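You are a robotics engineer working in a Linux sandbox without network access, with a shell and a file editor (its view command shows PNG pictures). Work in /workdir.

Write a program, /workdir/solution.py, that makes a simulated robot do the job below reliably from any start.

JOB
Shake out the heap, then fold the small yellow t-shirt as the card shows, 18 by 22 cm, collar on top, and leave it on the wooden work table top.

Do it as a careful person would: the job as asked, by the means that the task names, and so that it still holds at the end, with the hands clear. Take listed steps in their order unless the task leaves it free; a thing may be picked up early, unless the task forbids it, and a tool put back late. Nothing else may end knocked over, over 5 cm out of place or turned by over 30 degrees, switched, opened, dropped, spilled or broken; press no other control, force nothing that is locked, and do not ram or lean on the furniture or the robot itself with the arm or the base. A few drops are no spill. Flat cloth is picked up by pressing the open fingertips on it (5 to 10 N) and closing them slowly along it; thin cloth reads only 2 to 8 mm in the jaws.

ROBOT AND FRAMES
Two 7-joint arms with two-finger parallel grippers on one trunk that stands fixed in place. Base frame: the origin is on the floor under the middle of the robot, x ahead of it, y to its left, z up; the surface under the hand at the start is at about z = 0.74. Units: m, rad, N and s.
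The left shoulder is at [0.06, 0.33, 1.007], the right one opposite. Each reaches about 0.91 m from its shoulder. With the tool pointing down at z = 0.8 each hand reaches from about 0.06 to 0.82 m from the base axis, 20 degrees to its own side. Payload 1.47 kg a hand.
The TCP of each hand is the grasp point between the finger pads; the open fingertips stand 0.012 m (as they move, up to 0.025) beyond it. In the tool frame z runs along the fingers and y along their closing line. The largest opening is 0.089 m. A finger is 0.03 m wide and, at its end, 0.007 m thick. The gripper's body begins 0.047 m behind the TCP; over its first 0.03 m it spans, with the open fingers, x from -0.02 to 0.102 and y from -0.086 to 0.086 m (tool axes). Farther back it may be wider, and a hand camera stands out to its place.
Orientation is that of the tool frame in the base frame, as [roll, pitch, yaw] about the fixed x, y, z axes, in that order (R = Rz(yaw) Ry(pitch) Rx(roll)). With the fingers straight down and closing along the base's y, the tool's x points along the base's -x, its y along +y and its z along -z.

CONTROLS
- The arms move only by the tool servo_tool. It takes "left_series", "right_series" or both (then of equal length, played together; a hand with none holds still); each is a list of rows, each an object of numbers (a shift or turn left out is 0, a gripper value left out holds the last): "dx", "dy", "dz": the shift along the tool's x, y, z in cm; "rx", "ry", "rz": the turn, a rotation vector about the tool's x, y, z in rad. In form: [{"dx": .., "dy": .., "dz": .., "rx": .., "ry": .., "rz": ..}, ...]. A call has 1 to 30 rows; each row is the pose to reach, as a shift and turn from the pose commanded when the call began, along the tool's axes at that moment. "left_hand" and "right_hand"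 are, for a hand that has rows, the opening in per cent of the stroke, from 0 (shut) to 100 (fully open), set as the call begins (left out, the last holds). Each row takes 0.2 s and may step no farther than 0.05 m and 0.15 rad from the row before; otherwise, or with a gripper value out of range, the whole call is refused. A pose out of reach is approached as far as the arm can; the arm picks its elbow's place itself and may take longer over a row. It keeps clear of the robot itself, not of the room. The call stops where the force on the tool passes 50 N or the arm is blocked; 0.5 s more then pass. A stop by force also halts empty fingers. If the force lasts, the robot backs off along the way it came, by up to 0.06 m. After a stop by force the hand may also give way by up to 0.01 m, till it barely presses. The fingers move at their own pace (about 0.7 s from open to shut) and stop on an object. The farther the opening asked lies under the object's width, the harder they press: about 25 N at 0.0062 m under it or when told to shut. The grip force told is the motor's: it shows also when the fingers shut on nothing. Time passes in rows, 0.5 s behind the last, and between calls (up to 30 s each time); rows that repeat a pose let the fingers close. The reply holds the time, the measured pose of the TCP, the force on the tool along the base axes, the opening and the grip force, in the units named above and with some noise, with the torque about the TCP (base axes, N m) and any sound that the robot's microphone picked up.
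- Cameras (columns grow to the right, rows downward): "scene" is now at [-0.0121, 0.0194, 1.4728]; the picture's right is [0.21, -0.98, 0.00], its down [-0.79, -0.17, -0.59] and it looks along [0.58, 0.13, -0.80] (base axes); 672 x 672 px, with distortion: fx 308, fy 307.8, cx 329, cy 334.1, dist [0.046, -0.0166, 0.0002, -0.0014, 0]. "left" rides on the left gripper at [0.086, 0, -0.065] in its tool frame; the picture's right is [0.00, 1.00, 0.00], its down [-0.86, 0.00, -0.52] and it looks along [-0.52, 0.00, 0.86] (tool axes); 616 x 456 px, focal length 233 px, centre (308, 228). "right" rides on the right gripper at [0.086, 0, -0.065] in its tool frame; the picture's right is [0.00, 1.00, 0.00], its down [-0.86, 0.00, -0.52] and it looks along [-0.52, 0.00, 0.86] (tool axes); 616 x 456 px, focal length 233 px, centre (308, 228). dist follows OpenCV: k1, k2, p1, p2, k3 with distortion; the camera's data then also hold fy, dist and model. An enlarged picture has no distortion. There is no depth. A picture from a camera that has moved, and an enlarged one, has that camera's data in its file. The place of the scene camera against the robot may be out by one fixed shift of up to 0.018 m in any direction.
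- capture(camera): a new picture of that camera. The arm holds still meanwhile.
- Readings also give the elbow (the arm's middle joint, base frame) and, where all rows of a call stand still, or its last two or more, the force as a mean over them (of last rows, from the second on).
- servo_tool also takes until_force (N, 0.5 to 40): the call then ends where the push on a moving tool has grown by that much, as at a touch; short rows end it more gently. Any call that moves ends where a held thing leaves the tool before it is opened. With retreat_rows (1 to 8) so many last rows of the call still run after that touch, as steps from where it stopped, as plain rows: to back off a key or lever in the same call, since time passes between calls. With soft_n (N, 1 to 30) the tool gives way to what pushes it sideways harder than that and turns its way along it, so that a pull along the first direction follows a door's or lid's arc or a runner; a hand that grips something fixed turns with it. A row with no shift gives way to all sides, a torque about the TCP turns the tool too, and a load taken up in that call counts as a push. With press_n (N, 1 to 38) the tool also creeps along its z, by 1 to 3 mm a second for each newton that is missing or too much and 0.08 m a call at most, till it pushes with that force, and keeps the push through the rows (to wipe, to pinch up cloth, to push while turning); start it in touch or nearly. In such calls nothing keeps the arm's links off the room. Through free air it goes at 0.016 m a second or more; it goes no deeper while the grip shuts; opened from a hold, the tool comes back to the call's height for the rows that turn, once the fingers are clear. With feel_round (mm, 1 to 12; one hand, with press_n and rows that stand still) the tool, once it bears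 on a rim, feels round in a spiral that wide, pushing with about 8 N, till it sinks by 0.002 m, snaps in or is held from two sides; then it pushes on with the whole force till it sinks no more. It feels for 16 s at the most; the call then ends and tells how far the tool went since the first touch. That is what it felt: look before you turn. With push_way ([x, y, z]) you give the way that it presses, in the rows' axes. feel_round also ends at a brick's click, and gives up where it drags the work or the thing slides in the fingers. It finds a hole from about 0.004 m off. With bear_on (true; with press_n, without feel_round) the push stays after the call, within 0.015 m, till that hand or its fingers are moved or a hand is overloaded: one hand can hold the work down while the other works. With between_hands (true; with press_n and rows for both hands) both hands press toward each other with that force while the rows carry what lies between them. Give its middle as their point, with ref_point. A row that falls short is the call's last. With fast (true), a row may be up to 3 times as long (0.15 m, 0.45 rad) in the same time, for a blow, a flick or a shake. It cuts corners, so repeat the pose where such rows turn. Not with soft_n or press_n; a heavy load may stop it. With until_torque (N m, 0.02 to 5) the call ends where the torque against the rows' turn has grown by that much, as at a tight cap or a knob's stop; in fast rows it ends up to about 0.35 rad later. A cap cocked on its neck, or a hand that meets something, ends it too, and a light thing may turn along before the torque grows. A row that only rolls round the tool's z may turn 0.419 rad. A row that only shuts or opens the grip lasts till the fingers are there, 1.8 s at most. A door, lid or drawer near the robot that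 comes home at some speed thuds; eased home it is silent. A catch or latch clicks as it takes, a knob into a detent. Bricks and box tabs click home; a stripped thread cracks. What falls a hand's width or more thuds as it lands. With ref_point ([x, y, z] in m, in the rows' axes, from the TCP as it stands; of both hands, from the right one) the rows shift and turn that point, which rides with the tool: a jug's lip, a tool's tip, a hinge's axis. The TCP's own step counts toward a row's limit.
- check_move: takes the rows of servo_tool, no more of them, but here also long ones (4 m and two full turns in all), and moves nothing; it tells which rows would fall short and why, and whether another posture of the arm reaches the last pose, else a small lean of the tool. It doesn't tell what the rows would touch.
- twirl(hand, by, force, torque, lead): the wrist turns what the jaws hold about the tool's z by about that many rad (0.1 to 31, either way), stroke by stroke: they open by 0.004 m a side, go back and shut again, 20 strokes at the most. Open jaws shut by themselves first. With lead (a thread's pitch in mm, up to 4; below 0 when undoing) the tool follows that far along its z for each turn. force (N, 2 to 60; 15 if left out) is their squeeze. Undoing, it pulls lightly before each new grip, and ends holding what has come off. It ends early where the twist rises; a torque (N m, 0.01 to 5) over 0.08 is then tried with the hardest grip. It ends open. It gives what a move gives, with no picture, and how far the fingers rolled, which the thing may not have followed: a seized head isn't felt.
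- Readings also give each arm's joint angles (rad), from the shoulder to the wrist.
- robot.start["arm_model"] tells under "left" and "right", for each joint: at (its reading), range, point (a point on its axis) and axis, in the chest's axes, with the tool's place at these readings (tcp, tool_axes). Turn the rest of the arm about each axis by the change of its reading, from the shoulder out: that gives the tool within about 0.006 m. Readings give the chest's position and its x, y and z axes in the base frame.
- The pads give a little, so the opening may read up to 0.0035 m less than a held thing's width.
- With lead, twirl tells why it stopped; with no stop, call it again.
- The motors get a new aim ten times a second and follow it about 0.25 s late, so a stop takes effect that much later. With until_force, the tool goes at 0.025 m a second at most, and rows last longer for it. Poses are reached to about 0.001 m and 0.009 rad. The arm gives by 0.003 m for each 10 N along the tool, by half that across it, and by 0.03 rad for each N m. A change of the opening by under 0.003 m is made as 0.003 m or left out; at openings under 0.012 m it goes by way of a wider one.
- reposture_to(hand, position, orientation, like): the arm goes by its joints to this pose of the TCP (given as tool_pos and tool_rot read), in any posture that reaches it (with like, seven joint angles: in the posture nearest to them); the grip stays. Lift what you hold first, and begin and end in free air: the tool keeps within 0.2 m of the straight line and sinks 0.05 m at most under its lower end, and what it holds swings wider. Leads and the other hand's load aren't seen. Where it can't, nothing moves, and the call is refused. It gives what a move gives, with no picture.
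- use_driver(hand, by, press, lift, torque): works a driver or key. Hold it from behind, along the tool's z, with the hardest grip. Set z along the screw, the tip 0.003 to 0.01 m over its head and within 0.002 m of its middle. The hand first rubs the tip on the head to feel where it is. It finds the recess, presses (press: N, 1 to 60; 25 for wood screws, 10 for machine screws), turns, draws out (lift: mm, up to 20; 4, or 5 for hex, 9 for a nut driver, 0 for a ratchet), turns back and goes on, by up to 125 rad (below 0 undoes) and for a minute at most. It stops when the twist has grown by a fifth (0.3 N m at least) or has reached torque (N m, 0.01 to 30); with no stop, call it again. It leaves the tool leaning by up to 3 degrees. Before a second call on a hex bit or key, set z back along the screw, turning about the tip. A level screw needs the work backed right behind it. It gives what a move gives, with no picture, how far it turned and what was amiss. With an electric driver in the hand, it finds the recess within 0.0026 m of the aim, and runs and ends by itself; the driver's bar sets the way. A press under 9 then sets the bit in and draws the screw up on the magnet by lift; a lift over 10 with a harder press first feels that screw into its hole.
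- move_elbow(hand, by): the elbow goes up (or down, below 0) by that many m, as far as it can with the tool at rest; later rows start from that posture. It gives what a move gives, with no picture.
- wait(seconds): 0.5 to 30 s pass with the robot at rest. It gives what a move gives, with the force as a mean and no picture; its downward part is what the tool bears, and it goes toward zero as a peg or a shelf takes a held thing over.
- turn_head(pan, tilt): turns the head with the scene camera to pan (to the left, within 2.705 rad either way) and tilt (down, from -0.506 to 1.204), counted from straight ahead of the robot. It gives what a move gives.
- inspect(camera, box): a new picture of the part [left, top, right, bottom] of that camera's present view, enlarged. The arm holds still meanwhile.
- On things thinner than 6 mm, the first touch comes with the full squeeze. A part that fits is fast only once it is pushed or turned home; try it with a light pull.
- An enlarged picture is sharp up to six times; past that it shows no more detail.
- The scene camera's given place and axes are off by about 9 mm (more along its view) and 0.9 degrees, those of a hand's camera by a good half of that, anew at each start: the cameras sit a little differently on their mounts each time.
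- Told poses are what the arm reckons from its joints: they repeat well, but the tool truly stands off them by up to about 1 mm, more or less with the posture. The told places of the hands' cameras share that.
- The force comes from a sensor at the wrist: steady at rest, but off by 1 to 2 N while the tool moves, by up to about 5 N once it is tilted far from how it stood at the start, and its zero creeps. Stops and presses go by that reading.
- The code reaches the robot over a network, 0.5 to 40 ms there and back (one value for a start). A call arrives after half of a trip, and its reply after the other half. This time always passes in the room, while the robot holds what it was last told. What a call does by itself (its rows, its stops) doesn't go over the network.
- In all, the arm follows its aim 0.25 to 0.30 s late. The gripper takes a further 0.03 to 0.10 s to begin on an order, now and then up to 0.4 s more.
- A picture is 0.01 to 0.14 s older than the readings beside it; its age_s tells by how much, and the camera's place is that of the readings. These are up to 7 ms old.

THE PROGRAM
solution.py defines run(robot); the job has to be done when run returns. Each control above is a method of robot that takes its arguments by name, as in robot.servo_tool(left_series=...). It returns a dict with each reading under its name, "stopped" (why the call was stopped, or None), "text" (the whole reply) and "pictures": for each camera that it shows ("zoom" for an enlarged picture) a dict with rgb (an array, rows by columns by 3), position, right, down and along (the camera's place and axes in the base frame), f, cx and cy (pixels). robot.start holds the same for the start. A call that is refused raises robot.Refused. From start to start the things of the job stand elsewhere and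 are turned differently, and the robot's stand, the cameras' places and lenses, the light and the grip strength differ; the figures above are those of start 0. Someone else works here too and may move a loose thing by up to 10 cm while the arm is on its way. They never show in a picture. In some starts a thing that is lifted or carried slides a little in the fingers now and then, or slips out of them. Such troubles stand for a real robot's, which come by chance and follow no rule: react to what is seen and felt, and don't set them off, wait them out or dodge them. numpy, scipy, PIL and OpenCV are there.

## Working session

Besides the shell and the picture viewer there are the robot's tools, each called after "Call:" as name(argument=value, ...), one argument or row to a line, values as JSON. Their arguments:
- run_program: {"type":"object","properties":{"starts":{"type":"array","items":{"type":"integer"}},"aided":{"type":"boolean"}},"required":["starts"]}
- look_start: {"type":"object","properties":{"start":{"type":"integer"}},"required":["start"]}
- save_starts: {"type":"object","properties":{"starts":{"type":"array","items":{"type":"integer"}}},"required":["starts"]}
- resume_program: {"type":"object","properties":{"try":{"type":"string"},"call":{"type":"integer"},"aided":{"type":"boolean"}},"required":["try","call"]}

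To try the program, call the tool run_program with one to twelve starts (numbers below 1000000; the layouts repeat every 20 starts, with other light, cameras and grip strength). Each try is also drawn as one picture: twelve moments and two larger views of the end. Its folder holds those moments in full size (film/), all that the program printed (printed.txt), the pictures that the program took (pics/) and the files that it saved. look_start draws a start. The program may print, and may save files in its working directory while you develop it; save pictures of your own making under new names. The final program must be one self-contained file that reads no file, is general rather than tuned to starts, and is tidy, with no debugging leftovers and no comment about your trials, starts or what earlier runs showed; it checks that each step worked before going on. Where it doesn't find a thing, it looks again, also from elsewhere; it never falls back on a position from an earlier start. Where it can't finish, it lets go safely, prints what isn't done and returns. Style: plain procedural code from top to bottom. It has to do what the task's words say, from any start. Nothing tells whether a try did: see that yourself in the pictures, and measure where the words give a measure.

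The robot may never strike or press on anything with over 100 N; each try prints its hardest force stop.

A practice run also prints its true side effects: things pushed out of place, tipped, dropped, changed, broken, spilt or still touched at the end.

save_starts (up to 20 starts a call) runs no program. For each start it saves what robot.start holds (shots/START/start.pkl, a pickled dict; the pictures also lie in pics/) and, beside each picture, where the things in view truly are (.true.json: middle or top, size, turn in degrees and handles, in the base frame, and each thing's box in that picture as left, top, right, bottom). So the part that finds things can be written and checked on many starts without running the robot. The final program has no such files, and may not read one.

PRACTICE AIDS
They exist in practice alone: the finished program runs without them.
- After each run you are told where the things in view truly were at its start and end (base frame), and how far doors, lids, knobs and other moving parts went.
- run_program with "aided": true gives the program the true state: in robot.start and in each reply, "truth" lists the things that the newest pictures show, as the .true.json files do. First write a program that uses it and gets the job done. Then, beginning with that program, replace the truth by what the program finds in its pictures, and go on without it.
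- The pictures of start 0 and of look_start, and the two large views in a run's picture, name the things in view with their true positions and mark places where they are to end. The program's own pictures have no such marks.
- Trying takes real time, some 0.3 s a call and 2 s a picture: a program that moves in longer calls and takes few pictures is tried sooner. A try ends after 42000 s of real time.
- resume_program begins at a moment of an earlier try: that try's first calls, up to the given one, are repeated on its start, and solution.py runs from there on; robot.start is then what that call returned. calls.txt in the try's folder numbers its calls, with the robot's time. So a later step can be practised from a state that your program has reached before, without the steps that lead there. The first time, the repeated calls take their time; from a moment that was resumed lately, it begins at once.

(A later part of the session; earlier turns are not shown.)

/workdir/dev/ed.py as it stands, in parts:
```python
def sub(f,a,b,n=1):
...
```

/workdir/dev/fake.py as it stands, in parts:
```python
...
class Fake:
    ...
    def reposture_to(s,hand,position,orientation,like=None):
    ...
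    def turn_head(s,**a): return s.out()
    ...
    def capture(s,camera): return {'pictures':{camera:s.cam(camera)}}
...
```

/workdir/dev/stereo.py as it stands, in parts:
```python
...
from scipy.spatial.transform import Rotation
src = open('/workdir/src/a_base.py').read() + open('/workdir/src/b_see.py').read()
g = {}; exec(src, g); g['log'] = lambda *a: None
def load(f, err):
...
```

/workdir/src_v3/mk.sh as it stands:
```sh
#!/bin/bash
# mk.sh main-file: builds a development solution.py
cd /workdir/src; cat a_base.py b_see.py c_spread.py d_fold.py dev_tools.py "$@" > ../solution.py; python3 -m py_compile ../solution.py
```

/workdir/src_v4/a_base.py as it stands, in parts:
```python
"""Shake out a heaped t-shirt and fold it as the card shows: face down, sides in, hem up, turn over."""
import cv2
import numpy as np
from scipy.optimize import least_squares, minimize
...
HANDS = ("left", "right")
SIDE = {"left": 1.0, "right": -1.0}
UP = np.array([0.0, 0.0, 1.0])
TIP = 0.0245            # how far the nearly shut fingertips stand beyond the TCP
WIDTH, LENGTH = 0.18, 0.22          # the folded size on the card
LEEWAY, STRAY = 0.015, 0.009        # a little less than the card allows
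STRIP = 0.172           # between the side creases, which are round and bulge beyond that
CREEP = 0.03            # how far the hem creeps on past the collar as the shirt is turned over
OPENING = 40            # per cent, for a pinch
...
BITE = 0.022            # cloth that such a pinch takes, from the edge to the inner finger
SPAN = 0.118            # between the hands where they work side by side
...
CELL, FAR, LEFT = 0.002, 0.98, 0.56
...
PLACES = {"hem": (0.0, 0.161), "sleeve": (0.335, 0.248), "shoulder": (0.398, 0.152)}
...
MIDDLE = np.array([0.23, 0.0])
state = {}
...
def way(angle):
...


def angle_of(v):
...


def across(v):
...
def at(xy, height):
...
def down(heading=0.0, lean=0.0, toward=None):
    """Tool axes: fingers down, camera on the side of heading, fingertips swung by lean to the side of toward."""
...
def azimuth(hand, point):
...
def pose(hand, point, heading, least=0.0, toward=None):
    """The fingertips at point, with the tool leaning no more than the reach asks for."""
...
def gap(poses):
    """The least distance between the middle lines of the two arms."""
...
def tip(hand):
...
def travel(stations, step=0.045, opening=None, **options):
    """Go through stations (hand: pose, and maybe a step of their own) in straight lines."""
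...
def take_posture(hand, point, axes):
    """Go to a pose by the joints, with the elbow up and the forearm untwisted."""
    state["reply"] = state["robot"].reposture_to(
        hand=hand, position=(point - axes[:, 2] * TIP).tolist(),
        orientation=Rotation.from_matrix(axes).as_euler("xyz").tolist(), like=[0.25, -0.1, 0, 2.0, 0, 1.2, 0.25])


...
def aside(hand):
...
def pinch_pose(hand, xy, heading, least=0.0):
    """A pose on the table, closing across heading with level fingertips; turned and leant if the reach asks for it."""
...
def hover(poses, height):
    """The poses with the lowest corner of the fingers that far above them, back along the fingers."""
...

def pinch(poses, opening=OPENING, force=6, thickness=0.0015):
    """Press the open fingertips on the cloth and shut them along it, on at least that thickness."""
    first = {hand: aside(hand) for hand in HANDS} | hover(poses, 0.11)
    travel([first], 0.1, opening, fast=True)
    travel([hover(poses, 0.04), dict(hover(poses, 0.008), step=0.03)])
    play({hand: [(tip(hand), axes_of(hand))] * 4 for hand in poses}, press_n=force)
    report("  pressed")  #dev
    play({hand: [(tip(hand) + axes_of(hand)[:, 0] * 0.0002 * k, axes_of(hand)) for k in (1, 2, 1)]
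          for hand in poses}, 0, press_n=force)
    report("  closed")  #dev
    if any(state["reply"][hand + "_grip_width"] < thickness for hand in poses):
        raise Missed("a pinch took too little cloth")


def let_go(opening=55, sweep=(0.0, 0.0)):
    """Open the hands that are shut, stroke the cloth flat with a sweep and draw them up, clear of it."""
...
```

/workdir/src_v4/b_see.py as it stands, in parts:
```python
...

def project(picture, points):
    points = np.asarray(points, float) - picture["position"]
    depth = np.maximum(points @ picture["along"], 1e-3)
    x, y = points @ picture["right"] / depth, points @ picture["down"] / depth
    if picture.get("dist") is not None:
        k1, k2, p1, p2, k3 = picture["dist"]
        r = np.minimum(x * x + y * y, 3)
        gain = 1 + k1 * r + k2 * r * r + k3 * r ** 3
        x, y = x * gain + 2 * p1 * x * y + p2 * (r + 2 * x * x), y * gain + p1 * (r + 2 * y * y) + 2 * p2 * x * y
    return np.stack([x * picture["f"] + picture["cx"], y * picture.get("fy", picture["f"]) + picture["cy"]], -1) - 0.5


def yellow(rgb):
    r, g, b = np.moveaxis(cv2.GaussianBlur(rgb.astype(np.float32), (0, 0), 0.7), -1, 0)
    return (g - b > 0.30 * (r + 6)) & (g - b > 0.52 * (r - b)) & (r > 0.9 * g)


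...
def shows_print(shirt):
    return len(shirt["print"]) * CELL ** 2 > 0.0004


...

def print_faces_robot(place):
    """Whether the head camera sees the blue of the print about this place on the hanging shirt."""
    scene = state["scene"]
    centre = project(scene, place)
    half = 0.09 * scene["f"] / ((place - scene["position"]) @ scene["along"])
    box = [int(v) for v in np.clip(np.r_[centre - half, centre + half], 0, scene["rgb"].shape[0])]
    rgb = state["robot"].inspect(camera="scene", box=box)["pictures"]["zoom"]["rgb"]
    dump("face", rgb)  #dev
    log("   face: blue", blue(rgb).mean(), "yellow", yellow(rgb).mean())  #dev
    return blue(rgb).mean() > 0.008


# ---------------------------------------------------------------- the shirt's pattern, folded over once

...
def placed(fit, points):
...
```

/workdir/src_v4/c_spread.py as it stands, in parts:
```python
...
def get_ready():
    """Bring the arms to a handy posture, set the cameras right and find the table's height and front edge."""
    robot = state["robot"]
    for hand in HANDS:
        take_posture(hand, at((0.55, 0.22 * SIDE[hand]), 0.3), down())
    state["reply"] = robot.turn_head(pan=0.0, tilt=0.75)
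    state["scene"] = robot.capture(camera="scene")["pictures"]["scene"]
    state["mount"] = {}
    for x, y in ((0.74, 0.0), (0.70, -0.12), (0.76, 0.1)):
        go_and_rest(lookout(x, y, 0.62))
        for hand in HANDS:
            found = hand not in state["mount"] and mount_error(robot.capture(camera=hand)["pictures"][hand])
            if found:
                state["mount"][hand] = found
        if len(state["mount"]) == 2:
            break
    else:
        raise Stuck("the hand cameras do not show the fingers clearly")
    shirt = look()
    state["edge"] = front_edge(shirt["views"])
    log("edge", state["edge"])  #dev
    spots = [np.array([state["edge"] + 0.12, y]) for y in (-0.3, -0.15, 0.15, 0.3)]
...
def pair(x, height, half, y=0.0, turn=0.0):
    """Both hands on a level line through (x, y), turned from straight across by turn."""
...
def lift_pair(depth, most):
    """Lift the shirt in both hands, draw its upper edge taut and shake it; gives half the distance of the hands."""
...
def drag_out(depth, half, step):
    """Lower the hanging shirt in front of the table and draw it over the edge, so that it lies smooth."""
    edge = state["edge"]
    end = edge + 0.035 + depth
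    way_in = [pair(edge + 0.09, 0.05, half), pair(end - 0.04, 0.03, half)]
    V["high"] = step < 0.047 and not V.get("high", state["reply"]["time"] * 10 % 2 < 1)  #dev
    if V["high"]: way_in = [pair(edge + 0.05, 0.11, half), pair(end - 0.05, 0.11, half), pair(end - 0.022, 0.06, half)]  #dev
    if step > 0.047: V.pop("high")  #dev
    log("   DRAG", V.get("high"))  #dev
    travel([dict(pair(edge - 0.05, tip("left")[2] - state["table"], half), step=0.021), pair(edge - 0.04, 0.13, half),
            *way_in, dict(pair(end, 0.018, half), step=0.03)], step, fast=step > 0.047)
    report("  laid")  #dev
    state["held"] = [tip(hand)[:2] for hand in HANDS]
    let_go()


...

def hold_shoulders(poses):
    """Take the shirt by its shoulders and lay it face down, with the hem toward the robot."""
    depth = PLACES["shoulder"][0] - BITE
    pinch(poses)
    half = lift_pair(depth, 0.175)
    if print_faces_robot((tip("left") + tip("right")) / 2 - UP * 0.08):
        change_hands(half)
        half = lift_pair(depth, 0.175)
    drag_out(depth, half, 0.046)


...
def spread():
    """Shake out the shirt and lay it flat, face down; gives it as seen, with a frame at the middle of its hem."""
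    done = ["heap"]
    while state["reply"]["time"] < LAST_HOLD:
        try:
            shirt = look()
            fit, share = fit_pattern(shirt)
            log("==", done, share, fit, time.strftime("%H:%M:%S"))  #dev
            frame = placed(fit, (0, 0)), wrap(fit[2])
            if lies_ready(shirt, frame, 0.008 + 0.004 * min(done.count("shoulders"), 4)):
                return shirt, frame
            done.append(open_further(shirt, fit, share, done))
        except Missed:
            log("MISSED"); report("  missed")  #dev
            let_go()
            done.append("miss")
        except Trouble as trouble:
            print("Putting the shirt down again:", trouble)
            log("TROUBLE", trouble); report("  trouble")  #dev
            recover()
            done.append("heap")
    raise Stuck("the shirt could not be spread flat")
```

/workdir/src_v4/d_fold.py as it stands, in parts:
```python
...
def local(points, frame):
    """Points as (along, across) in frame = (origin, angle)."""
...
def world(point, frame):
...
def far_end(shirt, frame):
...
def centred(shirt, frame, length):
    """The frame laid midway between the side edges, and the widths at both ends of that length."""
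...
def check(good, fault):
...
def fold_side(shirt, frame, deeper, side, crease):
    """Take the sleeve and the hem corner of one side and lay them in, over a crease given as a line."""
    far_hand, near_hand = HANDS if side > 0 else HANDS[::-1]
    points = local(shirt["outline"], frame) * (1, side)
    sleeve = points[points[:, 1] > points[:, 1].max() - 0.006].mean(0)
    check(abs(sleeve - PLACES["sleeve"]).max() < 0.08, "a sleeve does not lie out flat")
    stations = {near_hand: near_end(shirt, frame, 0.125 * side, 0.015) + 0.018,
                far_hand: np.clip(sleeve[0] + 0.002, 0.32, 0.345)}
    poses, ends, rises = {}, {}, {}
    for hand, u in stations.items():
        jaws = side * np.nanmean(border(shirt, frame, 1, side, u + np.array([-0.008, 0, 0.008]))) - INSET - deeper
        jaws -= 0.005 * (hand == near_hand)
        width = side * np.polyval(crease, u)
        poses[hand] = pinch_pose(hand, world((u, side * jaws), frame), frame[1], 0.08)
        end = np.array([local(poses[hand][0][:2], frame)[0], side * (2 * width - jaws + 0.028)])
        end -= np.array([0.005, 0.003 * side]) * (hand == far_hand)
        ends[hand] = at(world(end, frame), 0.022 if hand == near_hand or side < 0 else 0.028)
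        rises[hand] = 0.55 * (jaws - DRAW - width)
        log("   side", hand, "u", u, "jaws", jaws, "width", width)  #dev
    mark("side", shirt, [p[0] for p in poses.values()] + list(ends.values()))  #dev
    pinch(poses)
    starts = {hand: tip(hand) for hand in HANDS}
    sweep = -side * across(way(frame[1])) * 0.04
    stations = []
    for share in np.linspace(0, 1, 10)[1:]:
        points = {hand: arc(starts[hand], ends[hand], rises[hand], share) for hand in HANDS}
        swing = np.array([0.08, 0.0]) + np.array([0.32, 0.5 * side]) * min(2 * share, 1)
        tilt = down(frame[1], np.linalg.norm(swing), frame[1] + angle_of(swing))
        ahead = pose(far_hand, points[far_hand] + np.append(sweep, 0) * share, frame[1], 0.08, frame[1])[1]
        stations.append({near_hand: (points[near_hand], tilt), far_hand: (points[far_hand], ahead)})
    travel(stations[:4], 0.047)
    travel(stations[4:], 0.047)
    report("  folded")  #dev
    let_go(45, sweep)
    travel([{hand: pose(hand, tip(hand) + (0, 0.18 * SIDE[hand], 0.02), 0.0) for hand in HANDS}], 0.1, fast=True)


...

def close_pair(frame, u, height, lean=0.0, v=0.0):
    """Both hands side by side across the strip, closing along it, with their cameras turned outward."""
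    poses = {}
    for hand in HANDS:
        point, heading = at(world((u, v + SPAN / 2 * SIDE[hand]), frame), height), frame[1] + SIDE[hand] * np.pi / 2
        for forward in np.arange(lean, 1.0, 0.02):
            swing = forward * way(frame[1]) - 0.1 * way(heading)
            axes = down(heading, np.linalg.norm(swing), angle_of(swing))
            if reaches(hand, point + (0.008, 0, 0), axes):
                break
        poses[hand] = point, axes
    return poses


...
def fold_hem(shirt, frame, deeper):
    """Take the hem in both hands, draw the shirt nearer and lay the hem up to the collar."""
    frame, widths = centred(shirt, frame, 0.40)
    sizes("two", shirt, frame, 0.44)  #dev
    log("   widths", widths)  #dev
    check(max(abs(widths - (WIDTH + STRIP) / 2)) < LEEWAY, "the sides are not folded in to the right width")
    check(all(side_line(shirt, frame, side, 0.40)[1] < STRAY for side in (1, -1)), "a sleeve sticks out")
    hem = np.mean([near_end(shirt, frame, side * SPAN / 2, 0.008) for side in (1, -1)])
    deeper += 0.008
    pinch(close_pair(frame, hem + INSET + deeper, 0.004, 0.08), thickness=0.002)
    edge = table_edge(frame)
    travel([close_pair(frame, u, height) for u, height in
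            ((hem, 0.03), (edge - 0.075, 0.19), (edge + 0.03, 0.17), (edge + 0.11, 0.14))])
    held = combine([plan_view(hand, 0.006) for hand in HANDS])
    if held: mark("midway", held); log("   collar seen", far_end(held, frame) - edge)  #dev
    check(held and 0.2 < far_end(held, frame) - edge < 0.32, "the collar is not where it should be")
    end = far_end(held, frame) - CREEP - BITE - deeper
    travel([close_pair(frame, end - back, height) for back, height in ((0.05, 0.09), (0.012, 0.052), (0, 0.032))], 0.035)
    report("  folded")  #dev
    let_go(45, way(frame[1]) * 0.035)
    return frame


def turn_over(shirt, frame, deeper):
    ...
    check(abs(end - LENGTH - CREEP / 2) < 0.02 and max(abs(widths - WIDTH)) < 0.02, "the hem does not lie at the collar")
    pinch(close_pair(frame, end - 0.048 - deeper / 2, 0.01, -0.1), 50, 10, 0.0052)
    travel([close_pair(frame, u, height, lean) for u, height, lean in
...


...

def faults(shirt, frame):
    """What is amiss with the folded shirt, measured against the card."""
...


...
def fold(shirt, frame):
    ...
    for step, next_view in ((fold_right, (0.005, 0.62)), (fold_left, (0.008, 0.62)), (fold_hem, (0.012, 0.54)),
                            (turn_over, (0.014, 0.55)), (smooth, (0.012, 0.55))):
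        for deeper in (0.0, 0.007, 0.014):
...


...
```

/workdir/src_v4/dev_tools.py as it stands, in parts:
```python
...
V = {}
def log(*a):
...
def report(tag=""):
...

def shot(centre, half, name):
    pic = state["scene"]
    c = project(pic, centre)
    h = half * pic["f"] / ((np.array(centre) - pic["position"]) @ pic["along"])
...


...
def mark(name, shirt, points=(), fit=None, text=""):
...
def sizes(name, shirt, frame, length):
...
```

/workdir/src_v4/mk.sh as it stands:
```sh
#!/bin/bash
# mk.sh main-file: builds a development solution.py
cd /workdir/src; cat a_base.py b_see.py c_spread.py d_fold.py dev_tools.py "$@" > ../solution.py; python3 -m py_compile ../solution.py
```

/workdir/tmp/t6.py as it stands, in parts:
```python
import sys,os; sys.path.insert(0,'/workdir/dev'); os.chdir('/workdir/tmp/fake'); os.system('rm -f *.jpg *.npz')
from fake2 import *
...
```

```bash
cd /workdir; cat > tmp/e1.py <<'E'
import sys; sys.path.insert(0,'/workdir/dev')
from ed import sub
# ---- base
sub('a_base.py','CREEP = 0.03            # how far the hem creeps on past the collar as the shirt is turned over',
 'CREEP = 0.036           # the hem is laid this much short, since it creeps on as the shirt is turned over')
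sub('a_base.py','''    state["reply"] = state["robot"].reposture_to(
        hand=hand, position=(point - axes[:, 2] * TIP).tolist(),
        orientation=Rotation.from_matrix(axes).as_euler("xyz").tolist(), like=[0.25, -0.1, 0, 2.0, 0, 1.2, 0.25])
''','''    robot = state["robot"]
    for goal, turn in ((point, axes), (point, axes), aside(hand)):
        try:
            state["reply"] = robot.reposture_to(
                hand=hand, position=(goal - turn[:, 2] * TIP).tolist(),
                orientation=Rotation.from_matrix(turn).as_euler("xyz").tolist(), like=POSTURE)
            return
        except robot.Refused:
            log("REFUSED", hand)  #dev
            with suppress(robot.Refused):
                state["reply"] = robot.move_elbow(hand=hand, by=0.15)
''')
sub('a_base.py','import cv2\nimport numpy as np','from contextlib import suppress\n\nimport cv2\nimport numpy as np')
sub('a_base.py','UP = np.array([0.0, 0.0, 1.0])\n','UP = np.array([0.0, 0.0, 1.0])\nPOSTURE = [0.25, -0.1, 0.0, 2.0, 0.0, 1.2, 0.25]    # joint angles with the elbow up and the forearm untwisted\n')
sub('a_base.py','"""Go to a pose by the joints, with the elbow up and the forearm untwisted."""','"""Go to a pose by the joints, in the usual posture; where there is no way, raise the elbow or go aside."""')
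sub('a_base.py','def pinch(poses, opening=OPENING, force=6, thickness=0.0015):','def pinch(poses, opening=OPENING, force=6, thickness=0.0015, approach=0.11):')
sub('a_base.py','hover(poses, 0.11)\n    travel([first]','hover(poses, approach)\n    travel([first]')
# ---- see
sub('b_see.py','''    if picture.get("dist") is not None:
        k1, k2, p1, p2, k3 = picture["dist"]
        r = np.minimum(x * x + y * y, 3)
        gain = 1 + k1 * r + k2 * r * r + k3 * r ** 3
        x, y = x * gain + 2 * p1 * x * y + p2 * (r + 2 * x * x), y * gain + p1 * (r + 2 * y * y) + 2 * p2 * x * y
''','''    if picture.get("dist") is not None:
        k1, k2, p1, p2, k3 = picture["dist"]
        r = np.minimum(x * x + y * y, 3)
        gain = 1 + k1 * r + k2 * r * r + k3 * r ** 3
        x, y = x * gain + 2 * p1 * x * y + p2 * (r + 2 * x * x), y * gain + p1 * (r + 2 * y * y) + 2 * p2 * x * y
''')
s=open('/workdir/src/b_see.py').read()
a=s.index('def print_faces_robot'); b=s.index("# ---------------------------------------------------------------- the shirt's pattern")
open('/workdir/src/b_see.py','w').write(s[:a]+s[b:])
sub('b_see.py','len(shirt["print"]) * CELL ** 2 > 0.0004','len(shirt["print"]) * CELL ** 2 > 0.00008')
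# ---- spread
sub('c_spread.py','''    state["reply"] = robot.turn_head(pan=0.0, tilt=0.75)
    state["scene"] = robot.capture(camera="scene")["pictures"]["scene"]
''','''    scene_ready()  #dev
''')
s=open('/workdir/src/c_spread.py').read()
a=s.index('    way_in = [pair(edge + 0.09'); b=s.index('    report("  laid")')
s=s[:a]+'''    travel([dict(pair(edge - 0.05, tip("left")[2] - state["table"], half), step=0.021), pair(edge - 0.04, 0.13, half),
            pair(edge + 0.09, 0.05, half), pair(end - 0.04, 0.03, half), dict(pair(end, 0.018, half), step=0.03)],
           step, fast=step > 0.047)
'''+s[b:]
open('/workdir/src/c_spread.py','w').write(s)
sub('c_spread.py','''def hold_shoulders(poses):
    """Take the shirt by its shoulders and lay it face down, with the hem toward the robot."""
    depth = PLACES["shoulder"][0] - BITE
    pinch(poses)
    half = lift_pair(depth, 0.175)
    if print_faces_robot((tip("left") + tip("right")) / 2 - UP * 0.08):
''','''def hold_shoulders(poses, shirt, fit):
    """Take the shirt by its shoulders and lay it face down, with the hem toward the robot."""
    depth = PLACES["shoulder"][0] - BITE
    left, right = (poses[hand][0][:2] for hand in HANDS)
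    turns_over = across(left - right) @ (placed(fit, MIDDLE) - left) < 0
    log("   print", len(shirt["print"]), "turns over", turns_over)  #dev
    pinch(poses)
    half = lift_pair(depth, 0.175)
    if shows_print(shirt) != turns_over:
''')
sub('c_spread.py','        hold_shoulders(poses)\n','        hold_shoulders(poses, shirt, fit)\n')
sub('c_spread.py','0.008 + 0.004 * min(done.count("shoulders"), 4)','0.012 + 0.004 * min(done.count("shoulders"), 3)')
# ---- fold
sub('d_fold.py','''    poses, ends, rises = {}, {}, {}
''','''    spots, ends, rises = {}, {}, {}
''')
sub('d_fold.py','''        poses[hand] = pinch_pose(hand, world((u, side * jaws), frame), frame[1], 0.08)
        end = np.array([local(poses[hand][0][:2], frame)[0], side * (2 * width - jaws + 0.028)])
        end -= np.array([0.005, 0.003 * side]) * (hand == far_hand)
        ends[hand] = at(world(end, frame), 0.022 if hand == near_hand or side < 0 else 0.028)
''','''        spots[hand] = world((u, side * jaws), frame)
        end = (u + 0.004, side * (2 * width - jaws + (0.028 if hand == near_hand else 0.025)))
        ends[hand] = at(world(end, frame), 0.022 if hand == near_hand or side < 0 else 0.028)
''')
sub('d_fold.py','''    mark("side", shirt, [p[0] for p in poses.values()] + list(ends.values()))  #dev
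    pinch(poses)
''','''    for lean in (0.08, 0.2, 0.3, 0.4):
        poses = {hand: pinch_pose(hand, spots[hand], frame[1], lean if hand == near_hand else 0.08) for hand in HANDS}
        if gap(hover(poses, 0.055)) > 0.125:
            break
    mark("side", shirt, [p[0] for p in poses.values()] + list(ends.values())); log("   lean", lean)  #dev
    pinch(poses, approach=0.055)
''')
sub('d_fold.py','''        swing = np.array([0.08, 0.0]) + np.array([0.32, 0.5 * side]) * min(2 * share, 1)
        tilt = down(frame[1], np.linalg.norm(swing), frame[1] + angle_of(swing))
''','''        turned = min(2 * share, 1)
        swing = (1 - turned) * lean * way(frame[1]) + turned * 0.64 * way(azimuth(near_hand, points[near_hand]))
        tilt = down(frame[1], np.linalg.norm(swing), angle_of(swing))
''')
sub('d_fold.py','''    travel([{hand: pose(hand, tip(hand) + (0, 0.18 * SIDE[hand], 0.02), 0.0) for hand in HANDS}], 0.1, fast=True)
''','''    travel([{far_hand: pose(far_hand, tip(far_hand) + (0, 0.18 * side, 0.02), frame[1])},
            {near_hand: pose(near_hand, tip(near_hand), frame[1], 0.1)}], 0.1, fast=True)
    report("  away")  #dev
''')
sub('d_fold.py','def close_pair(frame, u, height, lean=0.0, v=0.0):','def close_pair(frame, u, height, lean=0.0, v=0.0, span=SPAN):')
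sub('d_fold.py','v + SPAN / 2 * SIDE[hand]), frame), height)','v + span / 2 * SIDE[hand]), frame), height)')
sub('d_fold.py','deeper += 0.008','deeper += 0.005')
s=open('/workdir/src/d_fold.py').read()
a=s.index('    pinch(close_pair(frame, end - 0.048'); b=s.index('def faults(')
s=s[:a]+'''    span = WIDTH - 0.046
    pinch(close_pair(frame, end - 0.051 - deeper / 2, 0.01, -0.1, span=span), 56, 10, 0.006)
    travel([close_pair(frame, u, height, lean, span=span) for u, height, lean in
            ((end - 0.048, 0.05, 0), (end - 0.035, 0.16, 0.15), (edge + 0.3, 0.24, 0.4), (edge + 0.38, 0.23, 0.6))])
    report("  hanging")  #dev
    shot(at((0.74, 0), 0.13), 0.19, "hanging")  #dev
    V["lean"], V["sweep"] = [(0.4, 0.035), (0.7, 0.035), (0.4, 0.07), (0.7, 0.07)][V["k"] % 4]  #dev
    log("   VARIANT", V["lean"], V["sweep"])  #dev
    travel([close_pair(frame, edge + u, height, V["lean"], span=span) for u, height in
            ((0.37, 0.17), (0.28, 0.09), (0.205, 0.04), (0.175, 0.022 if V["lean"] < 0.5 else 0.028))], 0.04)
    report("  turned")  #dev
    let_go(55, -way(frame[1]) * V["sweep"])
    return frame


def stroke(shirt, frame, deeper):
    """Stroke the collar out lightly, away from the crease."""
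    frame, _ = centred(shirt, frame, 0.19)
    sizes("four", shirt, frame, 0.22)  #dev
    log("   widths", _, "length", far_end(shirt, frame), "rosette", local(shirt["print"], frame).mean(0))  #dev
    check(shows_print(shirt) and abs(far_end(shirt, frame) - LENGTH) < 0.035, "the shirt did not turn over in one piece")
    travel([close_pair(frame, 0.12, 0.1)], 0.1, 20, fast=True)
    travel([close_pair(frame, u, height) for u, height in
            ((0.12, 0.07), (0.12, 0.033), (0.06, 0.029), (0.0, 0.022), (-0.015, 0.03), (0.0, 0.09))], 0.03)
    report("  stroked")  #dev
    return frame


def pat(shirt, frame, deeper):
    """Pat the folded shirt flat, from the crease to the collar."""
    frame, widths = centred(shirt, frame, 0.19)
    end = far_end(shirt, frame)
    sizes("five", shirt, frame, 0.22)  #dev
    log("   widths", widths, "length", end, "rosette", local(shirt["print"], frame).mean(0))  #dev
    check(abs(end - LENGTH) < 0.022 and max(abs(widths - WIDTH)) < 0.022, "its size is off")
    stations = []
    for u in np.linspace(end - 0.038, 0.035, 4):
        slant = 0.015 * np.linalg.norm(close_pair(frame, u, 0.0)["left"][1][2, 1])
        stations += [close_pair(frame, u, height + slant, v=v) for v in (0, SPAN / 2)
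                     for height in (0.06, 0.025, 0.008, 0.008, 0.008, 0.06)]
    travel([close_pair(frame, end - 0.038, 0.1)], 0.1, 35, fast=True)
    travel(stations)
    return frame


'''+s[b:]
open('/workdir/src/d_fold.py','w').write(s)
sub('d_fold.py','(turn_over, (0.014, 0.55)), (smooth, (0.012, 0.55))):','(turn_over, (0.014, 0.6)), (stroke, (0.014, 0.6)), (pat, (0.012, 0.6))):')
# ---- dev
sub('dev_tools.py','''def shot(centre, half, name):
    pic = state["scene"]
''','''def scene_ready():
    try:
        state["reply"] = state["robot"].turn_head(pan=0.0, tilt=0.75)
        state["scene"] = state["robot"].capture(camera="scene")["pictures"]["scene"]
    except Exception as e:
        log("NO HEAD", e)


def shot(centre, half, name):
    if "scene" not in state: return
    pic = state["scene"]
''')
E
python3 tmp/e1.py; cat > src/x_main.py <<'E'

job = run


def run(robot):
    global LAST_TRY, LAST_HOLD
    LAST_TRY, LAST_HOLD = 0, 330
    V["lenient"] = True
    V["k"] = int(np.asarray(robot.start["pictures"]["left"]["rgb"], np.int64).sum() % 4)
    log("start", time.strftime("%H:%M:%S"))
    try:
        job(robot)
    except Exception:
        log(traceback.format_exc())
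        print("CRASH")
    log("end", state["reply"]["time"], time.strftime("%H:%M:%S"))
E
src/mk.sh x_main.py; sed -i 's/^fold=\[x1.*/fold=[x1,one,dict(cloth=[rect(.438,.881,-.09,.09)],held=[rect(.5,.67,-.09,.09)]),rect(.43,.665,-.09,.09),dict(cloth=[rect(.53,.75,-.09,.09)],ink=[rect(.66,.70,-.02,.02)])]/' tmp/t6.py; python3 tmp/t6.py c | grep -v "near\|gap" | head -30; grep -v "servo\|   [LR] \|near\|far" tmp/fake/log.txt | cut -c1-190 | tail -75; python3 - <<'E'
import pickle
for n in range(20):
    s=pickle.load(open(f'/workdir/shots/{n}/start.pkl','rb'))
    print(n,[(k,p.get('dist') is not None, p.get('fy')) for k,p in s['pictures'].items()])
E
```

```text
The folded shirt measures 17.6 by 22.1 cm.
The shirt is folded.
95.50000000000001 62
## flat frame [0.435, -0.001] -0.0
   side left u 0.018 jaws 0.152 width 0.086
   side right u 0.335 jaws 0.239 width 0.086
   lean 0.08
  pressed t 15.7 | l [0.457, -0.153, 0.741] F [0, 0, 6.0] w 0.0356 | r [0.773, -0.24, 0.741] F [0, 0, 6.0] w 0.0356
        Q [np.float64(0.9081104980666718), np.float64(0.7325932640423471), np.float64(-0.007003943107759981), np.float64(1.6040458569215303), np.float64(-0.08471084415605516), np.float64(0.7
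  closed t 16.8 | l [0.457, -0.153, 0.741] F [0, 0, 6.0] w 0.006 | r [0.774, -0.24, 0.741] F [0, 0, 6.0] w 0.006
        Q [np.float64(0.9118669232175007), np.float64(0.7332290245900446), np.float64(-0.011845304605202727), np.float64(1.6029720388162176), np.float64(-0.07977734646718561), np.float64(0.7
  folded t 20.2 | l [0.457, -0.049, 0.764] F [0, 0, 0.0] w 0.006 | r [0.774, 0.041, 0.764] F [0, 0, 0.0] w 0.006
        Q [np.float64(0.7848871377887054), np.float64(0.43227176442474924), np.float64(-0.03148873651204751), np.float64(2.4739204203044793), np.float64(-0.03543153858730195), np.float64(-0.
  released t 22.1 | l [0.438, 0.01, 0.845] F [0, 0, 0.0] w 0.040049999999999995 | r [0.747, 0.081, 0.845] F [0, 0, 0.0] w 0.040049999999999995
        Q [np.float64(0.38527278161160317), np.float64(0.04438393174305893), np.float64(0.18053106258018184), np.float64(2.661473836397202), np.float64(-0.5204749744765041), np.float64(-0.22
  away t 23.4 | l [0.438, 0.01, 0.845] F [0, 0, 0.0] w 0.040049999999999995 | r [0.747, -0.099, 0.865] F [0, 0, 0.0] w 0.040049999999999995
        Q [np.float64(0.5181288514793145), np.float64(0.14094053568720769), np.float64(0.1879908612608906), np.float64(2.2016129720885322), np.float64(-0.040563014176402595), np.float64(0.70
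look t 25.4 | l [0.62, 0.15, 1.102] F [0, 0, 0.0] w 0.089 | r [0.62, -0.15, 1.102] F [0, 0, 0.0] w 0.089
        Q [np.float64(0.3926735485687637), np.float64(0.10965231825883602), np.float64(-0.038727160949691065), np.float64(1.5608239011391738), np.float64(-0.11810554859593438), np.float64(1.
## one frame [0.435, -0.001] 0.0
   crease [-0.092, -0.09] 0.002
   side right u 0.018 jaws 0.152 width 0.08
   side left u 0.334 jaws 0.24 width 0.082
   lean 0.08
  pressed t 29.3 | l [0.772, 0.239, 0.741] F [0, 0, 6.0] w 0.0356 | r [0.457, 0.151, 0.741] F [0, 0, 6.0] w 0.0356
        Q [np.float64(0.13577630734870968), np.float64(1.074576069076433), np.float64(-0.009554975845542307), np.float64(0.9919988905767108), np.float64(-0.002387060698150812), np.float64(0.
  closed t 30.4 | l [0.773, 0.239, 0.741] F [0, 0, 6.0] w 0.006 | r [0.457, 0.151, 0.741] F [0, 0, 6.0] w 0.006
        Q [np.float64(0.134968997045974), np.float64(1.0773308948844402), np.float64(-0.008207823228495057), np.float64(0.9868187255176354), np.float64(-0.003780930784282741), np.float64(0.9
  folded t 33.8 | l [0.773, -0.052, 0.77] F [0, 0, 0.0] w 0.006 | r [0.457, 0.036, 0.764] F [0, 0, 0.0] w 0.006
        Q [np.float64(0.7623075954362937), np.float64(1.1007584647347006), np.float64(-0.3539672539794997), np.float64(1.165522329829409), np.float64(-0.2713242706095376), np.float64(0.36384
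  released t 35.7 | l [0.744, -0.092, 0.85] F [0, 0, 0.0] w 0.040049999999999995 | r [0.437, -0.023, 0.845] F [0, 0, 0.0] w 0.040049999999999995
        Q [np.float64(0.8444915432402931), np.float64(0.9538701425110097), np.float64(-0.352870869534595), np.float64(1.1845834783840046), np.float64(-0.2850208126312379), np.float64(0.51412
  away t 37.0 | l [0.744, 0.088, 0.87] F [0, 0, 0.0] w 0.040049999999999995 | r [0.437, -0.023, 0.845] F [0, 0, 0.0] w 0.040049999999999995
        Q [np.float64(0.3384614050029755), np.float64(0.8991375080365743), np.float64(0.0027175606813330086), np.float64(0.9525825548268917), np.float64(-0.0023081300149040873), np.float64(1
look t 39.0 | l [0.62, 0.15, 1.102] F [0, 0, 0.0] w 0.089 | r [0.62, -0.15, 1.102] F [0, 0, 0.0] w 0.089
        Q [np.float64(0.38598580864326476), np.float64(0.1097033424437942), np.float64(-0.031446055432818955), np.float64(1.560537239633412), np.float64(-0.1192330886513393), np.float64(1.16
## two frame [0.437, -0.001] -0.001
   widths [0.18, 0.18]
  pressed t 43.3 | l [0.448, 0.057, 0.741] F [0, 0, 6.0] w 0.0356 | r [0.448, -0.059, 0.741] F [0, 0, 6.0] w 0.0356
        Q [np.float64(0.5683962240252317), np.float64(0.3098104943862838), np.float64(0.03597407725594799), np.float64(2.354215993566196), np.float64(0.07530798616172203), np.float64(0.35594
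  closed t 44.4 | l [0.448, 0.058, 0.741] F [0, 0, 6.0] w 0.006 | r [0.448, -0.059, 0.741] F [0, 0, 6.0] w 0.006
        Q [np.float64(0.5655199582171716), np.float64(0.30942221845461015), np.float64(0.037992463417789564), np.float64(2.3550560773447597), np.float64(0.07400378524467091), np.float64(0.35
   collar seen 0.265
  folded t 48.6 | l [0.606, 0.058, 0.774] F [0, 0, 0.0] w 0.006 | r [0.606, -0.06, 0.774] F [0, 0, 0.0] w 0.006
        Q [np.float64(0.4157544635530175), np.float64(0.6341680480368084), np.float64(0.01956409312776311), np.float64(1.6672391338452566), np.float64(0.11048314429790404), np.float64(0.8014
  released t 50.5 | l [0.641, 0.063, 0.864] F [0, 0, 0.0] w 0.040049999999999995 | r [0.641, -0.064, 0.864] F [0, 0, 0.0] w 0.040049999999999995
        Q [np.float64(0.36864556383713226), np.float64(0.6165445157035077), np.float64(0.03973243631159604), np.float64(1.421378685794055), np.float64(0.0790210581516097), np.float64(1.06627
look t 52.9 | l [0.54, 0.15, 1.102] F [0, 0, 0.0] w 0.089 | r [0.54, -0.15, 1.102] F [0, 0, 0.0] w 0.089
        Q [np.float64(0.3892050423282466), np.float64(-0.14708200191758328), np.float64(0.027895387338845837), np.float64(1.8496006649404528), np.float64(-0.140749403026783), np.float64(1.13
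## three frame [0.429, -0.001] 0.002
   widths [0.176, 0.175] length 0.236
  pressed t 57.2 | l [0.612, 0.065, 0.741] F [0, 0, 6.0] w 0.049839999999999995 | r [0.613, -0.066, 0.741] F [0, 0, 6.0] w 0.049839999999999995
        Q [np.float64(0.36041351146231404), np.float64(0.7692074852030566), np.float64(0.053283343526521074), np.float64(1.518227745765695), np.float64(0.11915134971253627), np.float64(0.911
  closed t 58.3 | l [0.612, 0.065, 0.741] F [0, 0, 6.0] w 0.006 | r [0.613, -0.066, 0.741] F [0, 0, 6.0] w 0.006
        Q [np.float64(0.35761838959586173), np.float64(0.7688510317299854), np.float64(0.05610864297485577), np.float64(1.5191520773427527), np.float64(0.11667582039895621), np.float64(0.910
  hanging t 60.8 | l [0.784, 0.067, 0.972] F [0, 0, 0.0] w 0.006 | r [0.784, -0.067, 0.972] F [0, 0, 0.0] w 0.006
        Q [np.float64(0.4372330494757155), np.float64(0.6082599327157642), np.float64(-0.08720569926769771), np.float64(1.3717977208139231), np.float64(-0.13730276818689127), np.float64(0.57
   VARIANT 0.4 0.035
  turned t 63.3 | l [0.579, 0.066, 0.764] F [0, 0, 0.0] w 0.006 | r [0.579, -0.068, 0.764] F [0, 0, 0.0] w 0.006
        Q [np.float64(0.6770505485374005), np.float64(0.4589441911430183), np.float64(-0.20352989745780967), np.float64(2.190004444047869), np.float64(-0.16566076585828174), np.float64(0.103
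  released t 65.2 | l [0.526, 0.071, 0.85] F [0, 0, 0.0] w 0.04895 | r [0.527, -0.072, 0.85] F [0, 0, 0.0] w 0.04895
        Q [np.float64(0.8297047179910321), np.float64(0.12348824782681249), np.float64(-0.3114111538465742), np.float64(2.350535753206146), np.float64(-0.2686401950218853), np.float64(0.2863
look t 67.6 | l [0.6, 0.15, 1.102] F [0, 0, 0.0] w 0.089 | r [0.6, -0.15, 1.102] F [0, 0, 0.0] w 0.089
        Q [np.float64(0.4406610677876523), np.float64(0.043272162863440815), np.float64(-0.07191985181126313), np.float64(1.6406862693198923), np.float64(-0.12510874004193837), np.float64(1.
## four frame [0.531, -0.001] -0.002
   widths [0.173, 0.172] length 0.218 rosette [0.147, 0.0]
  stroked t 72.6 | l [0.531, 0.058, 0.832] F [0, 0, 0.0] w 0.0178 | r [0.531, -0.06, 0.832] F [0, 0, 0.0] w 0.0178
        Q [np.float64(0.4443775302554589), np.float64(0.3370535267933709), np.float64(0.04974495882527095), np.float64(1.953955711814047), np.float64(0.09958495389560046), np.float64(0.80620
look t 75.0 | l [0.6, 0.15, 1.102] F [0, 0, 0.0] w 0.089 | r [0.6, -0.15, 1.102] F [0, 0, 0.0] w 0.089
        Q [np.float64(0.36022261479063555), np.float64(0.04316623518512083), np.float64(0.010811696217491241), np.float64(1.6405650930902185), np.float64(-0.12941177617954486), np.float64(1.
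## five frame [0.531, -0.001] -0.002
   widths [0.173, 0.172] length 0.218 rosette [0.147, 0.0]
look t 93.2 | l [0.6, 0.15, 1.102] F [0, 0, 0.0] w 0.089 | r [0.6, -0.15, 1.102] F [0, 0, 0.0] w 0.089
        Q [np.float64(0.3308164381403696), np.float64(0.04278501571274734), np.float64(0.04116184131263705), np.float64(1.6412507920256354), np.float64(-0.13127079226681376), np.float64(1.15
## end frame [0.529, -0.001] 0.005
   END widths [0.176, 0.175] length 0.221 stray 0.001 skew 0.001 rosette [0.149, -0.0]
RESULT []
end 95.5 20:36:54
0 [('scene', True, 307.8), ('right', False, None), ('left', False, None)]
1 [('scene', True, 344.0), ('right', False, None), ('left', False, None)]
2 [('scene', True, 274.5), ('right', False, None), ('left', False, None)]
3 [('scene', True, 274.8), ('right', False, None), ('left', False, None)]
4 [('scene', True, 275.3), ('right', False, None), ('left', False, None)]
5 [('scene', True, 275.9), ('right', False, None), ('left', False, None)]
6 [('scene', True, 343.5), ('right', False, None), ('left', False, None)]
7 [('scene', True, 281.0), ('right', False, None), ('left', False, None)]
8 [('scene', True, 301.9), ('right', False, None), ('left', False, None)]
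9 [('scene', True, 298.6), ('right', False, None), ('left', False, None)]
10 [('scene', True, 296.9), ('right', False, None), ('left', False, None)]
11 [('scene', True, 287.5), ('right', False, None), ('left', False, None)]
12 [('scene', True, 334.0), ('right', False, None), ('left', False, None)]
13 [('scene', True, 315.2), ('right', False, None), ('left', False, None)]
14 [('scene', True, 290.3), ('right', False, None), ('left', False, None)]
15 [('scene', True, 332.2), ('right', False, None), ('left', False, None)]
16 [('scene', True, 311.1), ('right', False, None), ('left', False, None)]
17 [('scene', True, 312.4), ('right', False, None), ('left', False, None)]
18 [('scene', True, 280.9), ('right', False, None), ('left', False, None)]
19 [('scene', True, 310.5), ('right', False, None), ('left', False, None)]
```

```bash
cd /workdir; python3 - <<'E'
import pickle,glob,numpy as np,collections
from scipy.spatial.transform import Rotation as R
c=collections.Counter()
for f in glob.glob('shots/*/start.pkl'):
    s=pickle.load(open(f,'rb'))
    for h in ('left','right'):
        p=s['pictures'].get(h)
        if p is None: c['none']+=1; continue
        A=R.from_euler('xyz',s[h+'_tool_rot']).as_matrix()
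        c[(p['rgb'].shape,round(p['f']),p['cx'],p['cy'],p.get('dist') is not None,tuple(np.round(A.T@(np.array(p['position'])-s[h+'_tool_pos']),2)+0),tuple(np.round(A.T@p['along'],1)+0))]+=1
    c[tuple(np.round(s['chest position'],2)+0)]+=1
for k,v in c.items(): print(v,k)
E
cat > tmp/e2.py <<'E'
import sys; sys.path.insert(0,'/workdir/dev')
from ed import sub
sub('d_fold.py','''V["lean"], V["sweep"] = [(0.4, 0.035), (0.7, 0.035), (0.4, 0.07), (0.7, 0.07)][V["k"] % 4]''','''V["high"], V["sweep"] = [(0.022, 0.035), (0.04, 0.035), (0.022, 0.07), (0.04, 0.07)][V["k"] % 4]''')
sub('d_fold.py','V["lean"], V["sweep"])','V["high"], V["sweep"])')
sub('d_fold.py','''height, V["lean"], span=span) for u, height in
            ((0.37, 0.17), (0.28, 0.09), (0.205, 0.04), (0.175, 0.022 if V["lean"] < 0.5 else 0.028))], 0.04)''','''height, 0.4, span=span) for u, height in
            ((0.37, 0.17), (0.28, 0.09), (0.205, 0.018 + V["high"]), (0.175, V["high"]))], 0.04)''')
sub('d_fold.py','0.015 * np.linalg.norm(close_pair(frame, u, 0.0)["left"][1][2, 1])','0.015 * abs(close_pair(frame, u, 0.0)["left"][1][2, 1])')
E
python3 tmp/e2.py; src/mk.sh x_main.py; for k in a b c; do python3 tmp/t6.py $k | grep -v "near\|gap" | head; grep -c "Traceback" tmp/fake/log.txt; grep "print\|==" tmp/fake/log.txt | cut -c1-150; done
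```

```text
119 ((456, 616, 3), 233, 308.0, 228.0, False, (np.float64(0.09), np.float64(0.0), np.float64(-0.06)), (np.float64(-0.5), np.float64(0.0), np.float64(0.9)))
60 (np.float64(0.0), np.float64(0.0), np.float64(1.01))
1 ((456, 616, 3), 233, 308.0, 228.0, False, (np.float64(0.09), np.float64(0.0), np.float64(-0.07)), (np.float64(-0.5), np.float64(0.0), np.float64(0.9)))
Putting the shirt down again: the shoulders are not where they were laid
Putting the shirt down again: the shoulders are not where they were laid
The folded shirt measures 17.6 by 22.1 cm.
The shirt is folded.
205.70000000000002 136
0
== ['heap'] 0.371 [0.449, 0.101, 6.027, 4.711, -0.0] 20:37:13
== ['heap', 'line'] 0.391 [0.457, -0.036, 1.278, 1.571, 0.0] 20:37:13
== ['heap', 'line', 'corners'] 0.436 [0.623, -0.012, 1.869, 4.713, -0.0] 20:37:14
== ['heap', 'line', 'corners', 'line'] 0.991 [0.689, -0.002, 2.447, 2.449, 0.068] 20:37:14
   print 0 turns over True
== ['heap', 'line', 'corners', 'line', 'heap'] 0.991 [0.648, -0.001, 3.142, 0.0, 0.4] 20:37:15
   print 0 turns over True
== ['heap', 'line', 'corners', 'line', 'heap', 'heap'] 0.995 [0.666, -0.0, -0.005, 5.788, 0.241] 20:37:16
Putting the shirt down again: the shoulders are not where they were laid
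The folded shirt measures 17.5 by 22.1 cm.
The shirt is folded.
190.20000000000002 131
0
== ['heap'] 0.371 [0.449, 0.101, 6.027, 4.711, -0.0] 20:37:19
== ['heap', 'line'] 0.391 [0.457, -0.036, 1.278, 1.571, 0.0] 20:37:20
== ['heap', 'line', 'corners'] 0.989 [0.639, 0.019, 5.078, 1.188, 0.08] 20:37:20
== ['heap', 'line', 'corners', 'corners'] 0.991 [0.648, -0.0, 3.142, 0.172, 0.222] 20:37:21
   print 0 turns over True
== ['heap', 'line', 'corners', 'corners', 'heap'] 0.995 [0.666, -0.0, -0.005, 0.076, 0.404] 20:37:22
The folded shirt measures 17.6 by 22.1 cm.
The shirt is folded.
95.50000000000001 62
0
== ['heap'] 0.995 [0.666, -0.0, -0.006, 5.805, 0.236] 20:37:25
```

```bash
cd /workdir; cat > tmp/e3.py <<'E'
import sys; sys.path.insert(0,'/workdir/dev')
from ed import sub
s=open('/workdir/src/b_see.py').read()
a=s.index('def project('); b=s.index('def yellow(')
old=s[a:b]
s=s[:a]+'''def project(picture, points):
    points = np.asarray(points, float) - picture["position"]
    depth = np.maximum(points @ picture["along"], 1e-3)
    slopes = np.stack([points @ picture["right"] / depth, points @ picture["down"] / depth], -1)
    return slopes * picture["f"] + (picture["cx"] - 0.5, picture["cy"] - 0.5)


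'''+s[b:]
open('/workdir/src/b_see.py','w').write(s)
sub('dev_tools.py','def scene_ready():',old.replace('def project(','def project_scene(')+'def scene_ready():')
sub('dev_tools.py','c = project(pic, centre)','c = project_scene(pic, centre)')
E
python3 tmp/e3.py; src/mk.sh x_main.py; python3 tmp/t6.py c | grep -v "near\|gap" | head; grep -c "Traceback" tmp/fake/log.txt; grep "END\|VARI" tmp/fake/log.txt; ls tmp/fake
```

```text
The folded shirt measures 17.6 by 22.1 cm.
The shirt is folded.
95.50000000000001 62
0
   VARIANT 0.022 0.035
   END widths [0.176, 0.175] length 0.221 stray 0.001 skew 0.001 rosette [0.149, -0.0]
d01_flat.jpg
d02_flat.jpg
d03_side.jpg
d04_one.jpg
d05_one.jpg
d06_side.jpg
d07_two.jpg
d08_two.jpg
d09_midway.jpg
d10_three.jpg
d11_three.jpg
d12_hanging.jpg
d13_four.jpg
d14_four.jpg
d15_five.jpg
d16_five.jpg
d17_end.jpg
d18_end.jpg
log.txt
m01_flat.npz
m03_side.npz
m04_one.npz
m06_side.npz
m07_two.npz
m09_midway.npz
m10_three.npz
m13_four.npz
m15_five.npz
m17_end.npz
```

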